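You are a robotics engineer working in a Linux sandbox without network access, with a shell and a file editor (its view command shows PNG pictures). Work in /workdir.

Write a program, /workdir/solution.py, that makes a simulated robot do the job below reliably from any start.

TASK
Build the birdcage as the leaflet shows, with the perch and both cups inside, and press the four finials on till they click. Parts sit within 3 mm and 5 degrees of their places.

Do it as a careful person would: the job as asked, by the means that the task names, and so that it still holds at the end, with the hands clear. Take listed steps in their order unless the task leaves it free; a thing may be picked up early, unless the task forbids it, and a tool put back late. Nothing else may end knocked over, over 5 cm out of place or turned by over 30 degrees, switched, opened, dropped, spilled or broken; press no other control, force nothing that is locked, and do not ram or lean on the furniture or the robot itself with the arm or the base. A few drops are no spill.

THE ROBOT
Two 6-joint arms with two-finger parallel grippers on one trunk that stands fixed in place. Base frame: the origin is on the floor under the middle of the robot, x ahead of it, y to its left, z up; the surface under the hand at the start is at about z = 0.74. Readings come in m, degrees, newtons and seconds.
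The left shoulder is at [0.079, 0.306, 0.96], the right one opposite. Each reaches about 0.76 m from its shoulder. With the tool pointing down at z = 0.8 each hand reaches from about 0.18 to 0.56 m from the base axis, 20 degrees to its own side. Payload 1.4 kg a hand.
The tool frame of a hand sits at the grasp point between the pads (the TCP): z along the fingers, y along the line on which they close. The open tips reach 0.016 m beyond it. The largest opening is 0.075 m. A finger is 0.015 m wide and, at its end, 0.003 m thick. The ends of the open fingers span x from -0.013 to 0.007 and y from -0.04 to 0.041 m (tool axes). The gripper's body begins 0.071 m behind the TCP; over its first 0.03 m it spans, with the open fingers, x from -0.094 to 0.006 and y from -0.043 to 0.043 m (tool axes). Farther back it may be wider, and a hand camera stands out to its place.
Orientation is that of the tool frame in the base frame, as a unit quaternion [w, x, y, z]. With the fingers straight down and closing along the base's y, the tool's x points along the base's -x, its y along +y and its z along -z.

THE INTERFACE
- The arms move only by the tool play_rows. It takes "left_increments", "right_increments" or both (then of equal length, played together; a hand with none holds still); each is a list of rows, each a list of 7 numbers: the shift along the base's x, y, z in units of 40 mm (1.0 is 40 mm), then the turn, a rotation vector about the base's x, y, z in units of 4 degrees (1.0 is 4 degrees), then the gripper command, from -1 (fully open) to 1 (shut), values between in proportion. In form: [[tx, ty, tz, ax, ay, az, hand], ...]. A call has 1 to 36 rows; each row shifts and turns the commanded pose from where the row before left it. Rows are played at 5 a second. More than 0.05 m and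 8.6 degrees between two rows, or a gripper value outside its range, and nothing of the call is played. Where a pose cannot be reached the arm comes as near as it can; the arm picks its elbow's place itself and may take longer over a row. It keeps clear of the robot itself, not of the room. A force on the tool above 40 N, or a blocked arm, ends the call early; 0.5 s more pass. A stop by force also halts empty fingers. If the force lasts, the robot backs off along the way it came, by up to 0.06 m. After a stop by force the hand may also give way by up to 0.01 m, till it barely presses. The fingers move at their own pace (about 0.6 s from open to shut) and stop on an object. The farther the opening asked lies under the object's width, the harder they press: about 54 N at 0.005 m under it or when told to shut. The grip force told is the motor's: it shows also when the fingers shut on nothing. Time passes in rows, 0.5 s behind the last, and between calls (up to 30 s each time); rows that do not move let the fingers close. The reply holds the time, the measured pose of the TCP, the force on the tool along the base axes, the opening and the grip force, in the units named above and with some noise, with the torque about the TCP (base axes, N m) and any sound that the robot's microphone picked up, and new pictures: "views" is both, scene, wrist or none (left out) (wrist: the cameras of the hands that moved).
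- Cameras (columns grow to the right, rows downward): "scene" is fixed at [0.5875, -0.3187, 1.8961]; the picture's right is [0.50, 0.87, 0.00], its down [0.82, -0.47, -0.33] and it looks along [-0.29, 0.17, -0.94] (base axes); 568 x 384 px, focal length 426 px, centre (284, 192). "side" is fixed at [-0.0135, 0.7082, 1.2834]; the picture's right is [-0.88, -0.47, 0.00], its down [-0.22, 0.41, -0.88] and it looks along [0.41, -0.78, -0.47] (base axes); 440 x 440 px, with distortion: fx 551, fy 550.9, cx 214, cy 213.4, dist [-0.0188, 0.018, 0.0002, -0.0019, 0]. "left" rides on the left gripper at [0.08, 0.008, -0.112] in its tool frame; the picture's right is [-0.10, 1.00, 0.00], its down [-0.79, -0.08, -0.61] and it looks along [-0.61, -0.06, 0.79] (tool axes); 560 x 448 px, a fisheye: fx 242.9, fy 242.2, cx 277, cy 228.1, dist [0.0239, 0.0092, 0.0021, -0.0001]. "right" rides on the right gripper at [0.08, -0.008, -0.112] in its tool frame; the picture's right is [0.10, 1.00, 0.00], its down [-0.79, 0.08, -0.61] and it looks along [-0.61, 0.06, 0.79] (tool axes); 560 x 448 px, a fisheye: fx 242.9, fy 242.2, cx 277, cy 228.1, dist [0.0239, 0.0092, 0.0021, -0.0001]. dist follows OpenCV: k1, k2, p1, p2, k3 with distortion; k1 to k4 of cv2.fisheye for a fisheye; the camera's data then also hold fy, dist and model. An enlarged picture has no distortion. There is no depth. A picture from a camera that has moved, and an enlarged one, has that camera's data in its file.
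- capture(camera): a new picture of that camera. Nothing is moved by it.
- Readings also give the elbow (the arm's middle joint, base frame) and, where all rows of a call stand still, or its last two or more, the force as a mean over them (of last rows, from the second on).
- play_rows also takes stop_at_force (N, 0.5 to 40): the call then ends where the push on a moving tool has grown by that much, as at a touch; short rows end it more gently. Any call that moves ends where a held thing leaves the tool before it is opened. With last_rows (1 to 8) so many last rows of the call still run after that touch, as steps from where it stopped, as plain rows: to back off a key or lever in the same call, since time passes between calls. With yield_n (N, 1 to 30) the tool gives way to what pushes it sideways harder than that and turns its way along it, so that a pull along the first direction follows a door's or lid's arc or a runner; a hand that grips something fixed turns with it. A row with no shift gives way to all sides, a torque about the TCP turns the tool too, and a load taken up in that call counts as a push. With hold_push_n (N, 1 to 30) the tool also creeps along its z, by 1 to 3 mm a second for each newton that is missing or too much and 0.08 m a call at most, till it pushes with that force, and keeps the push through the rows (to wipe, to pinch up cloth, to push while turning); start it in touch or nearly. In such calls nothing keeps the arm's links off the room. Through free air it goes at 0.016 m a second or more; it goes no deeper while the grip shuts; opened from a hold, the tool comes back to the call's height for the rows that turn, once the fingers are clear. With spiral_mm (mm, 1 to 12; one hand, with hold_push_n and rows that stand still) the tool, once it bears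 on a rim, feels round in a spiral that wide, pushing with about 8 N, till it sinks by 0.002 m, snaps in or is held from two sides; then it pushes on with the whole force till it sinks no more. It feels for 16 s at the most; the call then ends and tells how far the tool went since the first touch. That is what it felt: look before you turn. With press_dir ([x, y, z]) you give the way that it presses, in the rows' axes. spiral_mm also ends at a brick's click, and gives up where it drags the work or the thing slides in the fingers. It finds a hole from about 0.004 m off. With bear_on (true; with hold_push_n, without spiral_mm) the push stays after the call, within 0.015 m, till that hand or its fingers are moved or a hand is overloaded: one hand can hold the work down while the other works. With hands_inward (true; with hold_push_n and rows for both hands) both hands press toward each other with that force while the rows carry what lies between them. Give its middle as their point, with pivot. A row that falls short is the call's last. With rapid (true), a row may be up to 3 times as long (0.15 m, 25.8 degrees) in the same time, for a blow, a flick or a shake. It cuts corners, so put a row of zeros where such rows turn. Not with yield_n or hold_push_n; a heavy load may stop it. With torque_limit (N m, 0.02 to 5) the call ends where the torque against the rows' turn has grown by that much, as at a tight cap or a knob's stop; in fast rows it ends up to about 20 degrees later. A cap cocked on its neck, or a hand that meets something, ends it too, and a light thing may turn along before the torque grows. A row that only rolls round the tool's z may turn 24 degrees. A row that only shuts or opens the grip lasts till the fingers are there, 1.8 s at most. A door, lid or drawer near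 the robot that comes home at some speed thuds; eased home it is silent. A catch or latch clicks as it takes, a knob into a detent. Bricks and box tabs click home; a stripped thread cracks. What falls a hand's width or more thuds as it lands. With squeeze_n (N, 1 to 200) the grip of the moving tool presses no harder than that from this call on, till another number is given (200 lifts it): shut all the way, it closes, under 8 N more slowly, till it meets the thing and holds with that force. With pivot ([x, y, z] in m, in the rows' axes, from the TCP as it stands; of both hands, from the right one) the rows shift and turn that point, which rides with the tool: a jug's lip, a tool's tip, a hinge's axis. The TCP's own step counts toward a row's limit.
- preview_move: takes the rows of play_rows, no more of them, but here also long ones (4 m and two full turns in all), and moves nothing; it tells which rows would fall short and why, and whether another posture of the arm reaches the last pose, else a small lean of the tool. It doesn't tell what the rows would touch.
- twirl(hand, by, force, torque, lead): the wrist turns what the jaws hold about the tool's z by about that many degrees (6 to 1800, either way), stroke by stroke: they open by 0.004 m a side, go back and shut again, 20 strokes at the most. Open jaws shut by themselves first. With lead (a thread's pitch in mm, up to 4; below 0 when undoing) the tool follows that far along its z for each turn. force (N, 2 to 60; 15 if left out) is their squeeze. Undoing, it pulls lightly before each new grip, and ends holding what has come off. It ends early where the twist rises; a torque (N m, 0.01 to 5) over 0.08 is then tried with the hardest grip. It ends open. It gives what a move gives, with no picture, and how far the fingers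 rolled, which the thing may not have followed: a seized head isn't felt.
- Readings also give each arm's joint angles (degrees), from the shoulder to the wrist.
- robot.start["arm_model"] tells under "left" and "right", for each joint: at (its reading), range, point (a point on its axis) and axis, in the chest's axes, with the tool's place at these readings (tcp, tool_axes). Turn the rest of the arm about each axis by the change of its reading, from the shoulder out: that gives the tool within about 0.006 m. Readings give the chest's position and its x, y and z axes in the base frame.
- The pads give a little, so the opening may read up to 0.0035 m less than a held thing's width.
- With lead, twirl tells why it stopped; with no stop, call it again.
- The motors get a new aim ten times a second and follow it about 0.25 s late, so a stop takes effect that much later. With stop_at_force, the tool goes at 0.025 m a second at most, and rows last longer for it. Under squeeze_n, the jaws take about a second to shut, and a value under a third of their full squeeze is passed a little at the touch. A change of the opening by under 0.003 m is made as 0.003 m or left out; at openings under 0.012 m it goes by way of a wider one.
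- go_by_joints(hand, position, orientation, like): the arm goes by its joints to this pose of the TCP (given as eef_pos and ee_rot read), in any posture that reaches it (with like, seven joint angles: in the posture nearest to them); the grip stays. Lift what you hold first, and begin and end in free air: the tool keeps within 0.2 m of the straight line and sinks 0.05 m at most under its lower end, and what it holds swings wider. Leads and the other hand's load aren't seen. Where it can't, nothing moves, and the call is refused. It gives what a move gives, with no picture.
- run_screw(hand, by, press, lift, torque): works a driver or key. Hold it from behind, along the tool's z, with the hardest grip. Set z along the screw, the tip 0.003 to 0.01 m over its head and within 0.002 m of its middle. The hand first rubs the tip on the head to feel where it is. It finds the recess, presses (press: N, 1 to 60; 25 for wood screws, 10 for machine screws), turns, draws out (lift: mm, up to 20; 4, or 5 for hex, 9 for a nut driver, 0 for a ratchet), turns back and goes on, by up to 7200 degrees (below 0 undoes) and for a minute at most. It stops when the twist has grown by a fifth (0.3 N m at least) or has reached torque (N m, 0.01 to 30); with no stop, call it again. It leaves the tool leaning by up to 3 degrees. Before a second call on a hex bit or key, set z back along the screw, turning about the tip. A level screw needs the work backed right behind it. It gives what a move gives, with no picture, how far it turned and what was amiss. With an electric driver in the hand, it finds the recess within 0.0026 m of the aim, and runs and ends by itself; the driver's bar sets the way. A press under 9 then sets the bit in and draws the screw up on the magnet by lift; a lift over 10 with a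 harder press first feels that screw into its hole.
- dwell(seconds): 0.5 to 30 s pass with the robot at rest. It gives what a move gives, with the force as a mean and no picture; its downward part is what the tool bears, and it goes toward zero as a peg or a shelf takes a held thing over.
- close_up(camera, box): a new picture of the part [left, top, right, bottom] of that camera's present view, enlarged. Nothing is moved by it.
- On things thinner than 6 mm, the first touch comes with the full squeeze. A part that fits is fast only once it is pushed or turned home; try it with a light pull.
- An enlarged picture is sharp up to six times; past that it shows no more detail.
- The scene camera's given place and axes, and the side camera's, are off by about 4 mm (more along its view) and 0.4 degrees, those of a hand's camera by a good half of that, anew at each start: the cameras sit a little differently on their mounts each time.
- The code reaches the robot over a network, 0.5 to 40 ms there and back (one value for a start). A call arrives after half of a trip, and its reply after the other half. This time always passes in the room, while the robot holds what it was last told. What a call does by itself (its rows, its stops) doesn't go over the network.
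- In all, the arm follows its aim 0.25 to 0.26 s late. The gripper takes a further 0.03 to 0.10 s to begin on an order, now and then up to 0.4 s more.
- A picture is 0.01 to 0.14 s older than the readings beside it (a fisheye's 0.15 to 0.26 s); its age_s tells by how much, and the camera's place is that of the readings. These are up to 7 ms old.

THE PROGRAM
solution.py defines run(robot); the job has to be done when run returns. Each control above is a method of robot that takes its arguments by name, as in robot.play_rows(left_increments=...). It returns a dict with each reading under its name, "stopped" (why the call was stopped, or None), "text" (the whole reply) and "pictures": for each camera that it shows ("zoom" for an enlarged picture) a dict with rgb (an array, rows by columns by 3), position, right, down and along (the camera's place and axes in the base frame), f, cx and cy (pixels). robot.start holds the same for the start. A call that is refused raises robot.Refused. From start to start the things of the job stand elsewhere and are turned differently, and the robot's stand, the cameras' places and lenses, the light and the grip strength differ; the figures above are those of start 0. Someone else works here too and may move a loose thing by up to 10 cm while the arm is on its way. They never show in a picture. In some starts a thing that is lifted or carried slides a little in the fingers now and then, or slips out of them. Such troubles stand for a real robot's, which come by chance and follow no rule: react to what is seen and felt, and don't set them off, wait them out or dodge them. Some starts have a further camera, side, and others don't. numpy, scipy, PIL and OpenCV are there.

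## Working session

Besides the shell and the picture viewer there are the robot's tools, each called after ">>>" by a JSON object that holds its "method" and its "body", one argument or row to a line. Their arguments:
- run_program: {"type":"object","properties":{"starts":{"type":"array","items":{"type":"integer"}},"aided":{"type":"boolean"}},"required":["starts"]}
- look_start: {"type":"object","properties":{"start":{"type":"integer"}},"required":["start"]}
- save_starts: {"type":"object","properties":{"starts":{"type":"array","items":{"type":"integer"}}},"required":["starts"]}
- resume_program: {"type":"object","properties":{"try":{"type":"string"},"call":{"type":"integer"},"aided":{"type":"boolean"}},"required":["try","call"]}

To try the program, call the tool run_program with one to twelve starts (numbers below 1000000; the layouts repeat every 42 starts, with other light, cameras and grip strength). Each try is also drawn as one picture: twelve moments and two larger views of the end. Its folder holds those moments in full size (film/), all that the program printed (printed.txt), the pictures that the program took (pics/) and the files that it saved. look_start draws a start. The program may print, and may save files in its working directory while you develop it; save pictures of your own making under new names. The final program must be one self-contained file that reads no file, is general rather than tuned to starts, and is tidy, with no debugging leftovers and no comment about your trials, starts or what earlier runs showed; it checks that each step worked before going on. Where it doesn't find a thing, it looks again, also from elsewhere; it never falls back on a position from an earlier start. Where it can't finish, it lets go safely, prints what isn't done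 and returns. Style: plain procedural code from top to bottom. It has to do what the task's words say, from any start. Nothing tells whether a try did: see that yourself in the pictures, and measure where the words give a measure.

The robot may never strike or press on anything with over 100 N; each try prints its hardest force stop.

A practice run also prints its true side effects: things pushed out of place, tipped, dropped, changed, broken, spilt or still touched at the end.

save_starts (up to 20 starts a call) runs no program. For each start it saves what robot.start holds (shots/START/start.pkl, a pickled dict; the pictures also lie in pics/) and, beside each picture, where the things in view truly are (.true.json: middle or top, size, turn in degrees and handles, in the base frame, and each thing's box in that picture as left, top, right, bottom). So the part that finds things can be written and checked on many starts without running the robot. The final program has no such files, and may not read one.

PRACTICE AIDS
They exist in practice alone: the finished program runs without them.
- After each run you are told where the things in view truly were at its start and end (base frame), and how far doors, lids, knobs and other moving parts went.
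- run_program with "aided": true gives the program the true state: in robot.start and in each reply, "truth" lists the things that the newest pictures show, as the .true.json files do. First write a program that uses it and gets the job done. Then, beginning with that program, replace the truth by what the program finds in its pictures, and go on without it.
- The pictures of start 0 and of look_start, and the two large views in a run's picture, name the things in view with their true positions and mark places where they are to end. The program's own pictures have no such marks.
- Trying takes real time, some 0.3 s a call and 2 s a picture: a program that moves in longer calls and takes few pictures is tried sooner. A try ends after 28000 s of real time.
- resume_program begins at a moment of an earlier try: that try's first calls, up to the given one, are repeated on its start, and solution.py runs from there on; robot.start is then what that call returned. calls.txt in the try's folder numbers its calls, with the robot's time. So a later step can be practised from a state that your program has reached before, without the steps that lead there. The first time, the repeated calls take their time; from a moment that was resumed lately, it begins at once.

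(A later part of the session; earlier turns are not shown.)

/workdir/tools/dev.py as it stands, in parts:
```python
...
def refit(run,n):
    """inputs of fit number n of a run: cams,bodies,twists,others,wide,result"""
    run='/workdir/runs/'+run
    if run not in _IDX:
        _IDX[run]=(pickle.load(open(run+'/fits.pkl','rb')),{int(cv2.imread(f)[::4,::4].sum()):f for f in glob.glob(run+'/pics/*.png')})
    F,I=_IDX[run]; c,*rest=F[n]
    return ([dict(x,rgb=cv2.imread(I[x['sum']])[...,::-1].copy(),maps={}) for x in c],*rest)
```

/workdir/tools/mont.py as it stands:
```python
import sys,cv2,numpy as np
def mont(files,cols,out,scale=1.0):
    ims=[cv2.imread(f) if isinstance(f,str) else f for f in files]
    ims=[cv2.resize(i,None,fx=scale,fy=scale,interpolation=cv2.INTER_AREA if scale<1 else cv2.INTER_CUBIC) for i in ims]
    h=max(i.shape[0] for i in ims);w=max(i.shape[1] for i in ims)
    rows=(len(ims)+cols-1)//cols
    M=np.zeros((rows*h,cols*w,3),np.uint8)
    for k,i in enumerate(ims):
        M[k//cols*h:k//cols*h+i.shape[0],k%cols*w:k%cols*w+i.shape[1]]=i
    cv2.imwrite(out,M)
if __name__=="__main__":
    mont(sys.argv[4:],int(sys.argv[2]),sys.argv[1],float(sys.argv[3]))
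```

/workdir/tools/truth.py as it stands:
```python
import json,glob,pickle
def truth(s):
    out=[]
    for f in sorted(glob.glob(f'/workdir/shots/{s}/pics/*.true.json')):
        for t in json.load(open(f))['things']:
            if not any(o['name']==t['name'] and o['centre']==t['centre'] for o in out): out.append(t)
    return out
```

```bash
cd /workdir
sed -n '/PLAN/,$p' runs/011_start27/dev.txt | grep -v "^  File\|^    " | cut -c8-170 | head -150
```

```text
#28 PLAN left 3.9930555555555554
#30   fit 49 locate<see ['floor'] x1 share 0.97 n 414 [2.2 1.5 1.6] [ 0.2 -0.   0.2]
#32   fit 50 locate<see ['floor'] x1 share 0.94 n 379 [0.4 0.9 0.3] [-0.  -0.   0.2]
#37 grip floor 0.0627 [-1.  -0.   1.5] [-0.4  0.4 -0.1] [ 4.6 -2.1  9.2]
#39   fit 51 see_load<run ['floor'] x1 share 0.91 n 335 [-0.4 -1.  -2. ] [ 0.   0.1 -0.1]
#41   fit 52 see_load<run ['floor'] x1 share 0.89 n 333 [-0.  -0.2  0. ] [0. 0. 0.]
#41 floor [-2.1  0.4 -3.6] [ 0.2  0.6 -0.1] [ 2.8 -4.3 -5.6]
#42 floor [-1.1 -1.7  1.1] [0.1 0.2 0.1] [-0.2  1.1  0.2]
#45   fit 53 locate<see ['floor'] x1 share 0.95 n 421 [ 0.  -1.1  1.5] [-0.   0.   0.1]
#45 PLAN seed cup right 3.99 [ 18.  32. 115.  32.  15. -86.] [ 49.  21. 127.  22.  13. -55.]
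#49   fit 54 locate<see ['seed cup'] x2 share 0.69 n 292 [-2.3 -0.2 -1. ] [-0.2  0.4  0. ]
#52   fit 55 locate<see ['seed cup'] x2 share 0.60 n 292 [-0.3 -0.6 -0.3] [-0.1  0.  -0. ]
#55 grip seed cup 0.0353 [ 0.  -0.6 -0.4] [ 0.1 -0.1 -0.1] [-0.3  0.2  0.3]
#58   fit 56 locate<put_in ['floor'] x1 share 0.84 n 451 [-2.1  1.4  1.4] [ 0.5  0.1 -0.2]
#58   fit 57 see_load<put_in ['seed cup'] x1 share 0.34 n 99 [-0.5  1.2  0.3] [0.2 0.2 0. ]
#58 seen off [ 0.63 -2.29 14.48] [ 0.6 -2.  14.5] [-0.7 -0.1  0. ] load [0. 0. 0.] [ 0. -0. -0.]
#60    settle [-0.21 -0.07 -1.03] [0.  0.7 0.7]
#61    settle [ 0.23  0.75 -0.55] [-0.2  0.  -0.6]
#62    settle [-0.09  0.64 -0.13] [-0.5 -0.1 -0.2]
#63    settle [ 0.47 -0.23  0.17] [ 0.3  0.9 -1.6]
#64    settle [ 0.18 -0.17 -0.03] [ 0.5  1.2 -0.9]
#66   fit 58 locate<put_in ['floor'] x2 share 0.83 n 461 [ 0.5 -0.6  0.3] [-0.2  0.1 -0. ]
#66   fit 59 see_load<put_in ['seed cup'] x2 share 0.32 n 157 [-0.3  1.1  0.8] [0.1 0.1 0. ]
#66 seen off [-0.26 -0.16 -0.1 ] [-0.3 -0.3 -0.1] [ 0.2 -0.1 -0.2] load [0. 0. 0.] [ 0. -0. -0.]
#67    settle [-0.72  0.01 -0.17] [ 0.3  0.4 -1.4]
#68    settle [-0.26  0.8   0.82] [-1.2 -1.4  0.3]
#69    settle [0.75 0.18 0.84] [-0.4  0.1 -0.8]
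#70    settle [ 0.67 -0.07 -0.17] [-0.6 -2.1  0.4]
#71    settle [-1.15 -0.18 -0.65] [ 0.9  1.1 -1.2]
#73   fit 60 locate<put_in ['floor'] x2 share 0.82 n 460 [-0.5  0.2 -0.2] [-0.1  0.   0.1]
#73   fit 61 see_load<put_in ['seed cup'] x2 share 0.31 n 159 [-0.4  1.   0.8] [0.1 0.2 0. ]
#73 seen off [-0.57 -1.09 -0.59] [-0.5 -1.  -0.6] [-0.2  0.2 -0.3] load [0. 0. 0.] [ 0. -0. -0.]
#74    settle [-0.44 -0.28 -0.09] [1.3 0.8 0.5]
#75    settle [-0.44 -0.28 -0.09] [ 1.2  1.3 -0.3]
#76    settle [ 0.85  0.67 -0.01] [0.9 1.  0.8]
#77    settle [-0.24  0.26 -0.01] [ 3.3  2.7 -2.2]
#78    settle [-0.16  0.35 -0.01] [ 0.7  1.6 -0.5]
#79    down [ 0.19 -0.21 -1.9 ] [-1.3 -2.3  1.1]
#80    down [ 0.4   0.36 -3.31] [-2.8 -3.   1.1]
#81    down [ 0.22  0.43 -5.31] [-1.1 -1.9  1.1]
#82    down [ 0.77 -0.18 -8.18] [-2.6 -3.1  0.9]
#83    home None [ 0.4 -0.2 -0.3] [-0.1  0.1  0. ] [-1.1 -0.9  1.3]
#87   fit 62 locate<put_in ['floor'] x1 share 0.86 n 470 [-0.3  0.3 -0. ] [-0.1  0.   0. ]
#87   fit 63 put_in<run ['seed cup'] x1 share 0.69 n 118 [-0.1  0.5 -0.5] [-0.6  0.3 -0. ]
#87 PLAN water cup right 3.99 [15. 46. 89. 37. -3. 31.] [ 39.  33. 108.  37.   8. -81.]
#90   fit 64 locate<see ['water cup'] x2 share 0.60 n 290 [-0.8 -3.1 -0.5] [-0.6  0.3 -0.1]
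#93   fit 65 locate<see ['water cup'] x2 share 0.54 n 290 [-0.8  0.7 -0.2] [-0.1 -0.  -0. ]
#93   fit 66 locate<see ['water cup'] x2 share 0.55 n 290 [-0.8  0.6 -0.2] [-0.2 -0.  -0. ]
#95 grip water cup 0.035 [-0.1  0.1 -0.9] [0.2 0.  0. ] [ 0.4  0.5 -0.4]
#98   fit 67 locate<put_in ['floor'] x1 share 0.74 n 398 [-1.1  1.8  0.3] [-0.1  0.3  0.2]
#98   fit 68 see_load<put_in ['water cup'] x1 share 0.26 n 97 [-0.5  0.9  0.2] [ 0.1  0.2 -0. ]
#98 seen off [ 1.3  -2.84 15.73] [ 1.  -2.8 15.7] [-0.1 -0.5 -0.5] load [0. 0. 0.] [ 0. -0. -0.]
#100    settle [0.29 0.22 0.61] [-0.7 -1.1  0.6]
#101    settle [-0.6  -0.32 -1.  ] [ 2.3  1.6 -1.3]
#102    settle [ 0.19 -0.2   0.3 ] [-0.6  0.2 -0.6]
#103    settle [-0.21 -0.31 -0.  ] [ 1.3  1.4 -1.1]
#104    settle [0.1  0.19 0.09] [-1.2 -1.2  0.2]
#106   fit 69 locate<put_in ['floor'] x2 share 0.76 n 427 [ 0.7 -1.1 -0.1] [ 0.1  0.1 -0.2]
#106   fit 70 see_load<put_in ['water cup'] x2 share 0.38 n 152 [-1.2  1.8  0.7] [1.6 0.9 0. ]
#106 seen off [-1.6   2.93  0.73] [-1.2  2.2  0.6] [1.6 0.8 0.4] load [-2.3  0.1 -0.5] [ 0.  -1.9 -0. ]
#107    settle [-0.8   1.28  0.29] [ 2.9  2.2 -1.7]
#108    settle [-0.44 -0.07 -0.2 ] [0.5 0.4 0.7]
#109    settle [-0.54 -0.07 -0.2 ] [-0.8 -1.2 -0.5]
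#110    settle [0.24 0.54 0.49] [-1.9 -1.6  0.5]
#111    settle [0.2  0.63 0.46] [0.1 0.2 0.2]
#113   fit 71 locate<put_in ['floor'] x2 share 0.71 n 407 [-1.   0.8  0.2] [0.  0.  0.2]
#113   fit 72 see_load<put_in ['water cup'] x2 share 0.37 n 152 [-0.1  0.3  0. ] [ 0.3  0.4 -0. ]
#113 seen off [ 0.76 -0.52  0.22] [ 0.8 -0.6  0.2] [ 0.1  0.2 -0. ] load [-2.6  0.1 -0.5] [-0.2 -2.3  0. ]
#114    settle [ 0.79 -0.02  0.35] [ 0.6 -0.1  0.1]
#115    settle [0.59 0.07 0.35] [ 0.6  0.1 -0.6]
#116    settle [-1.21 -1.11 -0.93] [2.8 1.3 0.1]
#117    settle [ 0.11  0.87 -0.38] [-0.9 -1.4 -1.6]
#118    settle [ 0.04  1.12 -0.09] [ 1.6  1.  -2.4]
#119    down [ 0.12  1.02 -1.69] [-1.2 -1.3  3.1]
#120    down [-0.96 -0.21 -3.27] [-0.8  0.3  2.8]
#121    down [-0.14  0.32 -5.58] [-0.9  0.3  3.6]
#122    down [ 0.35  0.12 -6.38] [-2.9 -1.8  5.4]
#123    home None [0.2 0.4 0.3] [ 0.3 -0.2  0.1] [-4.2 -2.4  9.8]
#127   fit 73 locate<put_in ['floor'] x1 share 0.82 n 360 [0.8 0.2 0.2] [-0.   0.  -0.1]
#127   fit 74 put_in<run ['water cup'] x1 share 0.55 n 118 [ 0.3  0.1 -0.6] [-0.5  0.1  0. ]
#127 PLAN perch left 3.99 [ 13.  25. 111.  41.  14. -73.] [-52.  37.  92.  40.   8. -33.]
#130   fit 75 locate<see ['perch'] x1 share 0.84 n 1530 [ 0.1  0.3 -1. ] [ 0.1  0.  -0. ]
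#132   fit 76 locate<see ['perch'] x1 share 0.76 n 109 [-0.5 -0.5 -0.1] [ 0.  -0.  -0.1]
#135 grip perch 0.0118 [-0.3 -0.2  0.1] [ 0.2 -0.   0.1] [1.6 1.1 0.9]
#138   fit 77 locate<put_in ['floor'] x1 share 0.89 n 631 [-1.2 -1.4  0.2] [-0.3  0.1 -0.3]
#138   fit 78 see_load<put_in ['perch'] x1 share 0.74 n 79 [1.1 0.2 1. ] [ 0.6  0.7 -0.2]
#138 seen off [ 0.31  1.1  19.63] [ 1.   0.2 19.7] [0.7 0.6 0.3] load [-1.2  0.4 -0.7] [-0.4  0.9  0.3]
#140    settle [-0.27 -0.06 -0.47] [ 2.3 -2.3 -0.3]
#141    settle [-0.24  0.08 -0.47] [ 0.8 -2.4 -0.9]
#142    settle [0.83 0.14 0.29] [ 0.6 -2.1 -0.9]
#143    settle [ 1.06 -0.88  1.17] [ 0.9 -0.8 -0.3]
#144    settle [0.04 0.2  0.23] [ 0.6 -0.7  0.1]
#146   fit 79 locate<put_in ['floor'] x2 share 0.86 n 598 [0.9 0.6 0.5] [-0.   0.   0.2]
#146   fit 80 see_load<put_in ['perch'] x2 share 0.71 n 139 [ 0.7 -0.1 -0.1] [-0.  -0.3 -0. ]
#146 seen off [-0.36 -0.49 -0.5 ] [-0.7 -0.6 -0.5] [ 0.1 -0.3 -0.4] load [-1.9  0.5 -0.4] [-0.4  0.5  0.3]
#147    settle [-0.61 -0.77 -0.37] [ 0.6 -1.8 -0.4]
#148    settle [-0.61 -0.07 -0.77] [ 0.8 -0.9 -0.2]
#149    settle [-0.11  0.33 -0.37] [ 0.9 -1.4 -1.2]
#150    settle [-0.11  0.33 -0.37] [ 0.9 -1.8 -0.5]
#151    settle [ 0.95 -0.54  1.07] [-1.1  2.1 -0.2]
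#153   fit 81 locate<put_in ['floor'] x2 share 0.87 n 611 [-0.1 -0.4  0.1] [-0.  -0.  -0.1]
#153   fit 82 see_load<put_in ['perch'] x2 share 0.69 n 139 [ 0.3 -0.2 -0.1] [-0.1 -0.1  0. ]
#153 seen off [ 1.12 -0.31  0.59] [ 0.7 -0.3  0.6] [ 0.  -0.4 -0.2] load [-2.2  0.4 -0.2] [-0.4  0.4  0.3]
#154    settle [0.57 0.21 1.2 ] [-2.2  2.8 -0.7]
#155    settle [-0.72 -0.46  0.39] [-1.4  1.6 -0.4]
#156    settle [0.12 0.02 0.11] [-0.5 -0.6 -0.4]
#157    down [-0.39  0.09 -1.42] [0.6 1.1 0.5]
#158    down [ 0.15  0.26 -4.1 ] [ 0.5 -0.5  1.9]
#159    down [ 1.05  0.47 -5.9 ] [0.3 0.5 0.9]
#160    down [ 0.56  0.37 -7.81] [1.6 0.5 0.8]
#161    home None [0.5 0.3 0.1] [ 0.  -0.2  0.1] [-2.1  2.6  3.9]
#165   fit 83 locate<put_in ['floor'] x1 share 0.88 n 581 [-0.3 -0.4  0.8] [-0.1 -0.  -0.1]
#165   fit 84 put_in<run ['perch'] x1 share 0.87 n 111 [-0.1 -0.3 -0.3] [ 0.4  0.4 -0. ]
#165 PLAN post 2 left 3.99 [16. 36. 81. 49. -4. 19.] [-55.  12. 114.  42.   9. -35.]
#167   fit 85 locate<see ['post'] x1 share 0.80 n 1968 [ 0.   0.3 -0.5] [-0.1 -0.  -0. ]
#169   fit 86 locate<see ['post'] x1 share 0.83 n 166 [-0.6  1.1  0.2] [-0.1  0.  -0.3]
#172 grip post 2 0.0194 [ 0.  -0.6  0.1] [ 0.2 -0.  -0.1] [ 0.2 -0.1  1.5]
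#175   fit 87 locate<put_in ['floor'] x1 share 0.80 n 688 [-0.1 -0.3 -0.2] [ 0.3 -0.   0.2]
#175   fit 88 see_load<put_in ['post'] x1 share 0.80 n 149 [0.5 0.6 0.8] [0.5 0.1 0.1]
#175 seen off [-0.62  0.56 20.78] [-0.2  0.7 20.8] [-0.1  0.2  0.1] load [-0.5  0.7 -0.7] [-0.4  0.2 -0. ]
#177    settle [-1.1  -0.14  1.23] [ 0.4 -0.3  0.6]
#178    settle [ 0.93  0.43 -1.44] [ 0.1  1.1 -1.8]
#179    settle [ 1.75 -0.3  -0.32] [-1.   1.9 -0.2]
#180    settle [ 0.7   0.18 -0.23] [ 1.1  0.  -1. ]
#181    settle [0.13 0.39 0.11] [ 1.3 -3.2  0.4]
#183   fit 89 locate<put_in ['floor'] x2 share 0.83 n 695 [0.1 0.4 0.3] [-0.2 -0.1  0. ]
#183   fit 90 see_load<put_in ['post'] x2 share 0.72 n 213 [ 0.7 -0.3  0.2] [-0.2 -0.4 -0.1]
#183 seen off [ 0.6  -0.13  0.07] [ 0.6 -0.4  0.1] [ 0.1 -0.   0.1] load [-1.3  0.6 -0.8] [-0.4 -0.2  0. ]
#184    settle [-0.68  0.16 -0.25] [ 0.2 -0.9 -0.2]
#185    settle [-0.38  0.43  0.36] [-0.2 -1.3  0.4]
#186    settle [ 0.38  0.21 -0.2 ] [-1.3  0.4 -0.7]
#187    settle [ 0.28  0.21 -0.2 ] [ 0.2 -1.3 -0.2]
#188    settle [ 0.87 -0.19  0.3 ] [-0.7  1.1 -0.6]
#190   fit 91 locate<put_in ['floor'] x2 share 0.79 n 687 [ 1.   0.9 -0.3] [ 0.1 -0.   0. ]
#190   fit 92 see_load<put_in ['post'] x2 share 0.73 n 212 [-0.1 -0.   0.1] [-0.1 -0.  -0. ]
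#190 seen off [-0.68 -0.69  0.35] [-1.1 -0.3  0.3] [-0.2 -0.2 -0. ] load [-1.3  0.5 -0.9] [-0.3 -0.2  0.1]
#191    settle [-0.42 -1.33  0.52] [-1.9  2.3 -0.7]
#192    settle [ 0.86 -0.23  0.33] [-0.4 -0.6  0.5]
#193    settle [-1.09  0.75 -0.07] [ 2.9 -2.7 -0.6]
#194    settle [-0.3   0.35 -0.37] [-1.5  3.5 -1.1]
#195    settle [ 0.1  -0.92  0.74] [-1.   2.2 -1.1]
#196    down [-0.4  -0.13 -0.87] [ 2.2 -2.3  1.5]
#197    down [-0.29 -0.52 -3.37] [ 1.1 -2.8  2.3]
#198    down [-0.42 -0.71 -5.97] [ 0.3 -0.6  0.4]
#199    down [-0.53 -0.96 -6.97] [ 0.9 -2.1  1.1]
#200    home None [-0.8 -0.3  1. ] [0.1 0.  0.1] [ 2.2 -3.4  8. ]
#204   fit 93 locate<put_in ['floor'] x1 share 0.81 n 654 [-1.1 -1.3  0.3] [-0.1  0.  -0.2]
#204   fit 94 put_in<run ['post'] x1 share 0.86 n 165 [-0.2 -0.1  0.1] [ 0.  -0.1 -0. ]
#204 PLAN post 1 left 3.83 [ 10.  22. 106.  23.  -5.  13.] [-35.  42.  72.  55. -29.  71.]
#206   fit 95 locate<see ['post'] x1 share 0.81 n 1954 [ 0.4 -1.  -0.6] [-0.1  0.  -0.1]
```

```bash
cd /workdir; ls; wc -l src/*.py exp/*.py tools/*; ls runs
```

```text
exp
my
pics
runs
shots
solution.py
src
start0
tools
   83 src/10_geometry.py
   10 src/15_colours.py
   79 src/20_shapes.py
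  147 src/25_parts.py
  120 src/30_arms.py
  255 src/40_vision.py
  164 src/50_motion.py
  119 src/55_looking.py
  114 src/60_survey.py
   71 src/70_planning.py
   73 src/75_handling.py
   39 exp/base0.py
   37 exp/calib.py
   23 exp/e1.py
   74 exp/e2.py
   53 exp/geo.py
   22 exp/kin.py
    5 tools/build.sh
   23 tools/dev.py
   51 tools/devtail.py
   66 tools/mock.py
   12 tools/mont.py
   39 tools/shapefit.py
    7 tools/truth.py
 1686 total
004_start7
005_start7
006_start7
007_start1
007_start10
007_start16
007_start7
008_start7
009_start1
009_start20
009_start24
009_start7
010_start20
010_start24
010_start7
011_start11
011_start27
```

```bash
cd /workdir; cat src/10_geometry.py src/15_colours.py src/20_shapes.py src/25_parts.py src/30_arms.py
```

```text
"""Build the birdcage of the leaflet with two arms, guided by models fitted to the pictures."""
import itertools

import cv2
import numpy as np
from scipy.spatial import ConvexHull
from scipy.spatial.transform import Rotation

MM = 0.001
DEG = np.pi / 180
TABLE = 0.74
X, Y, Z = np.eye(3)
RNG = np.random.default_rng(1)


# ---------------------------------------------------------------- geometry

def unit(v):
    return v / np.maximum(np.linalg.norm(v, axis=-1, keepdims=True), 1e-12)


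def norm(v):
    return np.linalg.norm(v, axis=-1)


def turn(vector):
    """The pose that turns about the origin by a rotation vector."""
    T = np.eye(4)
    T[:3, :3] = cv2.Rodrigues(np.array(vector, float))[0]
    return T


def shift(*vector):
    T = np.eye(4)
    T[:3, 3] = np.ravel(vector)
    return T


def about(point, vector):
    return shift(point) @ turn(vector) @ shift(-np.asarray(point))


def place(x, y, z, yaw=0.0):
    return shift(x, y, z) @ turn(yaw * Z)


def inv(T):
    return np.linalg.inv(T)


def apply(T, points):
    return np.asarray(points) @ T[:3, :3].T + T[:3, 3]


def rotation_of(T):
    return Rotation.from_matrix(T[:3, :3]).as_rotvec()


def yaw_of(T):
    return np.arctan2(T[1, 0] - T[0, 1], T[0, 0] + T[1, 1])


def angle(a, b):
    return np.arccos(np.clip(unit(a) @ unit(b), -1, 1))


def wrap(a, period=2 * np.pi):
    return (a + period / 2) % period - period / 2


def twist(vector):
    """The pose of a small motion (shift, turn about the base's origin)."""
    v, w = np.asarray(vector[:3]), np.asarray(vector[3:])
    return shift(v + np.cross(w, v) / 2 + np.cross(w, np.cross(w, v)) / 6) @ turn(w)


def freedom(T, shifts=(0, 0, 0), turns=(0, 0, 0)):
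    """Twists along and about the axes of a frame, scaled by their spreads (mm, degrees)."""
    rows = [np.r_[T[:3, k] * s * MM, 0, 0, 0] for k, s in enumerate(shifts) if s]
    rows += [np.r_[np.cross(T[:3, 3], T[:3, k]), T[:3, k]] * s * DEG for k, s in enumerate(turns) if s]
    return np.array(rows).reshape(-1, 6)


# Hue, its half width and soft rim (degrees); least and most saturation; least and most brightness.
HUES = {'teal': (176, 28, 14, 0.2, 1.0, 0.06, 9), 'red': (0, 12, 8, 0.5, 1.0, 0.06, 9),
        'blue': (228, 20, 12, 0.25, 1.0, 0.02, 9), 'yellow': (39, 11, 8, 0.62, 1.0, 0.1, 9),
        'wood': (27, 8, 6, 0.42, 1.0, 0.08, 9), 'cream': (45, 180, 1, 0.0, 0.42, 0.3, 9),
        'brown': (14, 14, 8, 0.3, 0.8, 0.03, 0.7), 'black': (0, 180, 1, 0.0, 1.0, 0.001, 0.22)}
COLOURS = list(HUES)
FAINT = 0.12         # an edge of this slope counts half
PIXEL_NOISE = 1.0


# ---------------------------------------------------------------- shapes (in mm)

def shape():
    """Solids hide things, blocks are kept clear of; edges and turned outlines show in pictures."""
    return {'solids': [], 'blocks': [], 'edges': [], 'turned': []}


def solid(part, corners):
    corners = np.array(corners, float) * MM
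    planes = np.unique(ConvexHull(corners).equations.round(6), axis=0)
    middle = (corners.min(0) + corners.max(0)) / 2
    part['solids'].append({'planes': planes, 'corners': corners, 'middle': middle,
                           'radius': norm(corners - middle).max()})


def edge(part, a, b, face1, face2, colour, step=3.0):
    """A straight outer edge between two faces, given by their normals."""
    a, b = np.array(a, float), np.array(b, float)
    count = max(3, int(norm(b - a) / step))
    for s in (np.arange(count) + 1) / (count + 1):
        part['edges'].append(np.r_[(a + s * (b - a)) * MM, unit(b - a), face1, face2, COLOURS.index(colour)])


def box(part, low, high, colour=None, step=3.0, skip=()):
    """A box; with a colour it has edges too, except round the faces in skip (as '-z')."""
    solid(part, list(itertools.product(*zip(low, high))))
    for k in range(3 if colour else 0):
        i, j = (k + 1) % 3, (k + 2) % 3
        for si, sj in itertools.product((0, 1), repeat=2):
            if '-+'[si] + 'xyz'[i] in skip or '-+'[sj] + 'xyz'[j] in skip:
                continue
            a, b = np.array(low, float), np.array(high, float)
            a[i] = b[i] = (low, high)[si][i]
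            a[j] = b[j] = (low, high)[sj][j]
            edge(part, a, b, np.eye(3)[i] * (2 * si - 1), np.eye(3)[j] * (2 * sj - 1), colour, step)


def outline(part, corners, z, face, colour, step=3.0):
    """The rim of a level face: its corners go round with the material on their left."""
    for a, b in zip(corners, corners[1:] + corners[:1]):
        edge(part, (*a, z), (*b, z), face, unit(np.array([b[1] - a[1], a[0] - b[0], 0.0])), colour, step)


def square_hole(part, x, y, z, width, colour):
    h = width / 2
    outline(part, [(x - h, y - h), (x - h, y + h), (x + h, y + h), (x + h, y - h)], z, Z, colour, 2.0)


def circle(part, middle, radius, face, wall, colour, count=24, axis=Z):
    """A round edge; face and wall are normals as (outward, along the axis)."""
    u = np.roll(axis, 1)
    for a in np.arange(count) * 2 * np.pi / count:
        out = u * np.cos(a) + np.cross(axis, u) * np.sin(a)
        part['edges'].append(np.r_[(np.array(middle) + radius * out) * MM, np.cross(axis, out),
                                   face[0] * out + face[1] * axis, wall[0] * out + wall[1] * axis,
                                   COLOURS.index(colour)])


def turned(part, middle, profile, colour, axis=Z, step=1.5):
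    """A convex body of revolution; profile lists (radius, height) from its foot up."""
    u, profile = np.roll(axis, 1), np.array(profile, float)
    ring = [u * np.cos(a) + np.cross(axis, u) * np.sin(a) for a in np.arange(12) * np.pi / 6]
    solid(part, [np.array(middle) + r * out + h * axis for r, h in profile for out in ring])
    for a, b in zip(profile, profile[1:]):
        count = max(1, int(norm(b - a) / step))
        normal = unit(np.array([b[1] - a[1], a[0] - b[0]]))
        for s in (np.arange(count) + 0.5) / count:
            r, h = a + s * (b - a)
            part['turned'].append(np.r_[(np.array(middle) + h * axis) * MM, axis, r * MM, normal,
                                        COLOURS.index(colour)])


def finish(part, *blocks):
    part['blocks'] = np.array(blocks, float).reshape(-1, 2, 3) * MM
    part['edges'] = np.array(part['edges']).reshape(-1, 13)
    part['turned'] = np.array(part['turned']).reshape(-1, 10)
    return part


# ---------------------------------------------------------------- the kit (in mm)

CORNERS = [(-90, -65), (90, -65), (90, 65), (-90, 65)]    # of the floor, whose +y is the perch's side
PERCH_HOLE = (0, 18)
RECESSES = {'seed cup': (-50, -28), 'water cup': (50, -28)}
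FLOOR_TOP, RECESS_DEPTH, POST_HEIGHT, PANEL_HEIGHT, ROOF_PLATE = 24, 9, 130, 128, 8


def floor_shape():
    part = shape()
    box(part, (-106, -81, 0), (106, 81, FLOOR_TOP), 'teal')
    for x, y in CORNERS:
        square_hole(part, x, y, FLOOR_TOP, 15, 'teal')
    square_hole(part, *PERCH_HOLE, FLOOR_TOP, 13, 'teal')
    for x, y in RECESSES.values():
        circle(part, (x, y, FLOOR_TOP), 18.5, (0, 1), (-1, 0), 'teal', 40)
    return finish(part, ((-106, -81, 0), (106, 81, FLOOR_TOP)))


def post_shape():
    """From its shoulder up; the grooves face +x and +y."""
    part, g, top = shape(), 4.5, POST_HEIGHT
    rim = [(-10, -10), (10, -10), (10, -g), (5, -g), (5, g), (10, g), (10, 10), (g, 10), (g, 5), (-g, 5),
           (-g, 10), (-10, 10)]
    outline(part, rim, top, Z, 'wood', 1.5)
    outline(part, rim, 0, -Z, 'wood', 1.5)
    for i in (0, 1, 2, 5, 6, 7, 10, 11):
        a, b, c = (np.array([*rim[(i + k) % 12], 0.0]) for k in (-1, 0, 1))
        edge(part, b, b + top * Z, unit(np.cross(b - a, Z)), unit(np.cross(c - b, Z)), 'wood', 4)
    for low, high in (((-10, -10), (5, 5)), ((-10, -10), (10, -g)), ((-10, -10), (-g, 10)), ((g, g), (10, 10))):
        box(part, (*low, 0), (*high, top))
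    box(part, (-7, -7, -16), (7, 7, 0), 'wood', 1.5, ('+z',))
    turned(part, (0, 0, top), [(4, 0), (4, 17.5), (2.4, 20)], 'wood')
    circle(part, (0, 0, top + 20), 2.4, (0, 1), (0.8, 0.6), 'wood', 8)
    return finish(part, ((-10, -10, 0), (10, 10, top)), ((-7, -7, -16), (7, 7, 0)), ((-4, -4, top), (4, 4, top + 20)))


def panel_shape(width):
    part, h, top = shape(), width / 2, PANEL_HEIGHT
    box(part, (-h, -4, top - 14), (h, 4, top), 'cream', 4, ('-x', '+x'))
    box(part, (-h, -4, 0), (h, 4, 22), 'cream', 4, ('-x', '+x'))
    for k in (-1, 1):
        box(part, (min(k * h, k * (h - 10)), -4, 0), (max(k * h, k * (h - 10)), 4, top), 'cream', 4, ('-z', '+z'))
        edge(part, (k * h, -4, top), (k * h, 4, top), k * X, Z, 'cream', 2)
        edge(part, (k * h, -4, 0), (k * h, 4, 0), k * X, -Z, 'cream', 2)
    return finish(part, ((-h, -4, 0), (h, 4, top)))


def perch_shape():
    """From its shoulder up; the bar runs along x."""
    part = shape()
    box(part, (-6, -6, -15), (6, 6, 0), 'wood', 1.5, ('+z',))
    box(part, (-8, -8, 0), (8, 8, 7), 'wood', 2)
    turned(part, (0, 0, 0), [(6, 7), (6, 59.5)], 'wood', Z, 3)
    turned(part, (0, 0, 59.5), [(6.5, -58), (6.5, 58)], 'wood', X, 4)
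    for k in (-1, 1):
        circle(part, (58 * k, 0, 59.5), 6.5, (0, k), (1, 0), 'wood', 16, X)
    return finish(part, ((-7, -7, -15), (7, 7, 53)), ((-58, -6, 53), (58, 6, 66)))


def cup_shape(colour):
    part = shape()
    turned(part, (0, 0, 0), [(18, 0), (18, 32)], colour)
    circle(part, (0, 0, 0), 18, (0, -1), (1, 0), colour, 40)
    circle(part, (0, 0, 32), 18, (0, 1), (1, 0), colour, 48)
    circle(part, (0, 0, 32), 15, (0, 1), (-1, 0), colour, 40)
    return finish(part, ((-16, -16, 0), (16, 16, 32)))


def roof_shape():
    part = shape()
    box(part, (-103, -78, 0), (103, 78, ROOF_PLATE), 'teal')
    for x, y in CORNERS:
        circle(part, (x, y, ROOF_PLATE), 4.5, (0, 1), (-1, 0), 'teal', 16)
    turned(part, (0, 0, 0), [(13, 62), (13, 76), (8, 81)], 'wood')
    circle(part, (0, 0, 81), 8, (0, 1), (0.7, 0.7), 'wood', 16)
    solid(part, [(x, y, z) for x in (-68, 68) for y, z in ((-54, 8), (54, 8), (-7, 52), (7, 52))])
    return finish(part, ((-103, -78, 0), (103, 78, ROOF_PLATE)), ((-68, -50, 8), (68, 50, 26)),
                  ((-68, -30, 26), (68, 30, 44)), ((-68, -7, 44), (68, 7, 52)), ((-11, -11, 52), (11, 11, 81)))


def finial_shape():
    part = shape()
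    turned(part, (0, 0, 0), [(9, 0), (9, 15), (6.3, 21.3), (1.9, 25)], 'red', step=0.8)
    circle(part, (0, 0, 0), 9, (0, -1), (1, 0), 'red', 40)
    circle(part, (0, 0, 25), 1.9, (0, 1), (0.7, 0.7), 'red', 6)
    return finish(part, ((-8, -8, 0), (8, 8, 23)))


def rack_shape():
    """The panels' rack with the posts' holder and the perch's stand, from under the first panel."""
    part = shape()
    blocks = [((-96, -15, 0), (96, 153, 18.5)), ((-36, 180, 0), (56, 268, 22)), ((-127, 192, 0), (-83, 236, 22))]
    for low, high in blocks:
        box(part, low, high, 'brown', 5)
    return finish(part, *blocks)


def leaflet_shape():
    """The leaning card, from the middle of its foot."""
    part, face = shape(), unit(np.array([-271, 0, 140.0]))
    solid(part, [(x, y, z) for x, z in ((0, 0), (140, 271), (142, 0)) for y in (-212, 212)])
    edge(part, (0, -212, 0), (0, 212, 0), face, -Z, 'cream', 8)
    for k in (-1, 1):
        edge(part, (0, 212 * k, 0), (140, 212 * k, 271), face, k * Y, 'cream', 8)
    return finish(part, *[((z * 0.48 - 4, -218, z), (220, 218, z + 30)) for z in range(0, 290, 30)])


def finger_shape(half):
    """Both fingers in the tool's frame at this half opening."""
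    part = shape()
    front = [(6.37, 2.6, 14.58), (6.37, 5.28, 0), (6.37, 7.43, -12), (6.37, 13.74, -27), (6.37, 23.3, -50)]
    back = [(-4.51, 0, 14.58), (-17.54, 0, 0), (-27.98, 0, -17), (-38.29, 0, -33), (-80, 0, -50)]
    for side in (1, -1):
        a, b = ([(x, side * (half + y), z) for x, y, z in line] for line in (front, back))
        solid(part, a + b + [(x, side * half, z) for x, _, z in a])
        for k in range(4):
            edge(part, a[k], a[k + 1], X, side * Y, 'black', 1.5)
        for k in range(3):
            edge(part, b[k], b[k + 1], -side * Y, unit(Z - X), 'black', 1.5)
        edge(part, b[0], (6.37, side * half, 14.58), -side * Y, Z, 'black', 1.5)
        edge(part, a[0], (6.37, side * half, 14.58), X, Z, 'black', 1.5)
    return finish(part)


SHAPES = {'floor': floor_shape(), 'rack': rack_shape(), 'roof': roof_shape(), 'perch': perch_shape(),
          'post': post_shape(), 'finial': finial_shape(), 'seed cup': cup_shape('yellow'),
          'water cup': cup_shape('blue'), 'door panel': panel_shape(169), 'long panel': panel_shape(169),
          'short panel': panel_shape(119), 'leaflet': leaflet_shape()}
IN_RACK = {'door panel': place(0, 0, 0.006), 'long panel': place(0, 0.046, 0.006),
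           'short panel 1': place(0, 0.092, 0.006), 'short panel 2': place(0, 0.138, 0.006),
           'post 1': place(-0.018, 0.198, 0.022, -90 * DEG), 'post 2': place(-0.018, 0.25, 0.022, -90 * DEG),
           'post 3': place(0.038, 0.198, 0.022, -90 * DEG), 'post 4': place(0.038, 0.25, 0.022, -90 * DEG),
           'perch': place(-0.105, 0.214, 0.022, 90 * DEG)}


LYING = shift(0, 0, 9 * MM) @ turn(90 * DEG * Y) @ shift(0, 0, -10 * MM)     # a finial, its tip toward x


def kind_of(name):
    return name.rstrip(' 1234')


def shape_of(name):
    return SHAPES[kind_of(name)]


# ---------------------------------------------------------------- the arms

SIDE = {'left': 1, 'right': -1}
LOWEST = np.array([-140, -88, 27, -88, -88, -118]) * DEG
HIGHEST = np.array([140, 118, 175, 88, 88, 118]) * DEG
LINKS = [(2, 1, (0.06, 0, 0.96)), (1, 1, (0.02, 0, 0)), (1, 1, (0, 0, 0.264)), (1, 1, (-0.06, 0, 0.245)),
         (0, -1, (0, 0, 0.074)), (2, 1, (0, 0, 0))]      # axis, its sense, place on the link before
WRIST_TO_TOOL = shift(0.044, 0, 0.1663)
WIDEST = 0.075


def frames(hand, q):
    """The frames of the six joints and of the tool, for one posture or many."""
    q = np.asarray(q)
    T, result = shift(0, 0.3 * SIDE[hand], 0), []
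    for k, (axis, sense, offset) in enumerate(LINKS):
        step = np.tile(shift(offset), q.shape[:-1] + (1, 1))
        i, j = (axis + 1) % 3, (axis + 2) % 3
        step[..., i, i] = step[..., j, j] = np.cos(q[..., k])
        step[..., j, i] = sense * np.sin(q[..., k])
        step[..., i, j] = -step[..., j, i]
        T = T @ step
        result.append(T)
    return result + [T @ WRIST_TO_TOOL]


def joints(hand, T):
    """The posture for a tool pose; out of reach, its elbow angle is negative."""
    x, z = T[..., :3, 0], T[..., :3, 2]
    wrist = (T @ inv(WRIST_TO_TOOL))[..., :3, 3] - [0.06, 0.3 * SIDE[hand], 0.96]
    azimuth = np.arctan2(wrist[..., 1], wrist[..., 0])
    c, s = np.cos(azimuth), np.sin(azimuth)
    pitch = np.arctan2(z[..., 0] * c + z[..., 1] * s, z[..., 2]) % (2 * np.pi)
    yaw = np.arcsin(np.clip(z[..., 1] * c - z[..., 0] * s, -1, 1))
    ahead = np.stack([np.cos(pitch) * c, np.cos(pitch) * s, -np.sin(pitch)], -1)
    roll = np.arctan2((ahead * np.cross(x, z)).sum(-1), (ahead * x).sum(-1))
    out = np.hypot(wrist[..., 0], wrist[..., 1]) - 0.02 - 0.074 * np.sin(pitch)
    up = wrist[..., 2] - 0.074 * np.cos(pitch)
    upper, fore = 0.264, np.hypot(0.06, 0.245)
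    cosine = (out ** 2 + up ** 2 - upper ** 2 - fore ** 2) / (2 * upper * fore)
    bent = np.arccos(np.clip(cosine, -1, 1))
    shoulder = np.arctan2(out, up) - np.arctan2(fore * np.sin(bent), upper + fore * np.cos(bent))
    elbow = np.where(cosine > 1, -cosine, bent + np.arctan2(0.06, 0.245))
    return np.stack([azimuth, shoulder, elbow, pitch - shoulder - elbow, yaw, roll], -1)


def leeway(q):
    """How far a posture is from the joints' limits."""
    return np.minimum(q - LOWEST, HIGHEST - q).min(-1)


def pointing(yaw, tilt=0.0):
    """The tool pointing down, with its camera looking toward yaw and its fingers tilted that way."""
    return turn(yaw * Z) @ turn(-tilt * Y) @ np.diag([-1.0, 1, -1, 1])


def hand_balls(hand, opening):
    """Balls (x, y, z, radius) that fill the fingers but for their very tips, the body and the camera."""
    rows = [(6, 2, -10, 4, 3), (0, 2.7, -15, 4, 3), (-9, 3.5, -20, 3, 3), (-19, 5, -25, 1, 3),
            (-32, 8, -36, -2, 3), (-46, 11, -62, -5, 4), (-62, 13, -80, -7, 4)]
    balls = [(x, side * (opening / MM / 2 + r), z, r) for z, r, back, front, count in rows
             for x in np.linspace(back, front, count) for side in (1, -1)]
    balls += [(x, y, -85, 17) for x in (-78, -44, -10) for y in (-28, 0, 28)]
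    balls += [(-44, 0, -110, 38), (-44, 0, -140, 42), (-44, 0, -170, 50)]
    balls += [(78, 8 * SIDE[hand], -118, 23), (50, 0, -128, 14), (20, 0, -128, 14)]
    return np.array(balls) * MM


def arm_balls(hand, q):
    """Balls along the upper arm, the forearm and the wrist, for many postures."""
    f = [T[..., :3, 3] for T in frames(hand, q)]
    middles = [f[a] + s * (f[a + 1] - f[a]) for a in (1, 2) for s in (0.25, 0.5, 0.75, 1)] + [(f[3] + f[4]) / 2]
    return np.concatenate([np.stack(middles, -2), np.full(np.shape(q)[:-1] + (len(middles), 1), 0.05)], -1)


def part_balls(part):
    """Balls on a grid that fill a part's blocks."""
    balls = []
    for low, high in part['blocks']:
        r = min((high - low).min() / 2, 0.01)
        lines = [np.linspace(a + r, b - r, int(np.ceil((b - a - 2 * r) / 0.022 - 1e-6)) + 1) for a, b in zip(low, high)]
        balls += [(*middle, r) for middle in itertools.product(*lines)]
    return np.array(balls)


def carried(T, balls):
    """Balls moved by one pose or by many."""
    middles = balls[..., :3] @ np.swapaxes(T[..., :3, :3], -1, -2) + T[..., None, :3, 3]
    return np.concatenate([middles, np.broadcast_to(balls[..., 3:], middles.shape[:-1] + (1,))], -1)


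def gap(balls, bodies):
    """The least distance from each set of balls to the bodies, up to 0.05 m."""
    flat = balls.reshape(-1, 4)
    result = np.full(len(flat), 0.05)
    for part, T in bodies:
        local = (flat[:, :3] - T[:3, 3]) @ T[:3, :3]
        for low, high in part['blocks']:
            out = np.maximum(low - local, local - high)
            far = out.max(1)
            near = np.nonzero(far - flat[:, 3] < result)[0]
            distance = norm(np.maximum(out[near], 0)) + np.minimum(far[near], 0) - flat[near, 3]
            result[near] = np.minimum(result[near], distance)
    return result.reshape(balls.shape[:-1]).min(-1)


def bulk(*blocks):
    part = shape()
    for low, high in blocks:
        box(part, low, high)
    return finish(part, *blocks)


TABLE_TOP = (bulk(((-500, -2000, 0), (2000, 2000, TABLE / MM))), np.eye(4))
TRUNK = (bulk(((-150, -440, 800), (170, 440, 880)), ((-60, -45, 880), (50, 45, 1400))), np.eye(4))
ARM_BULK = {1: bulk(((-45, -50, -40), (45, 50, 300))), 2: bulk(((-100, -50, -40), (40, 50, 285))),
            6: bulk(((-94, -50, -215), (6, 50, -50)), ((0, -25, -140), (95, 25, -100)),
                    ((-40, -25, -50), (6, 25, 14)))}      # by the index of the frame that carries it
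```

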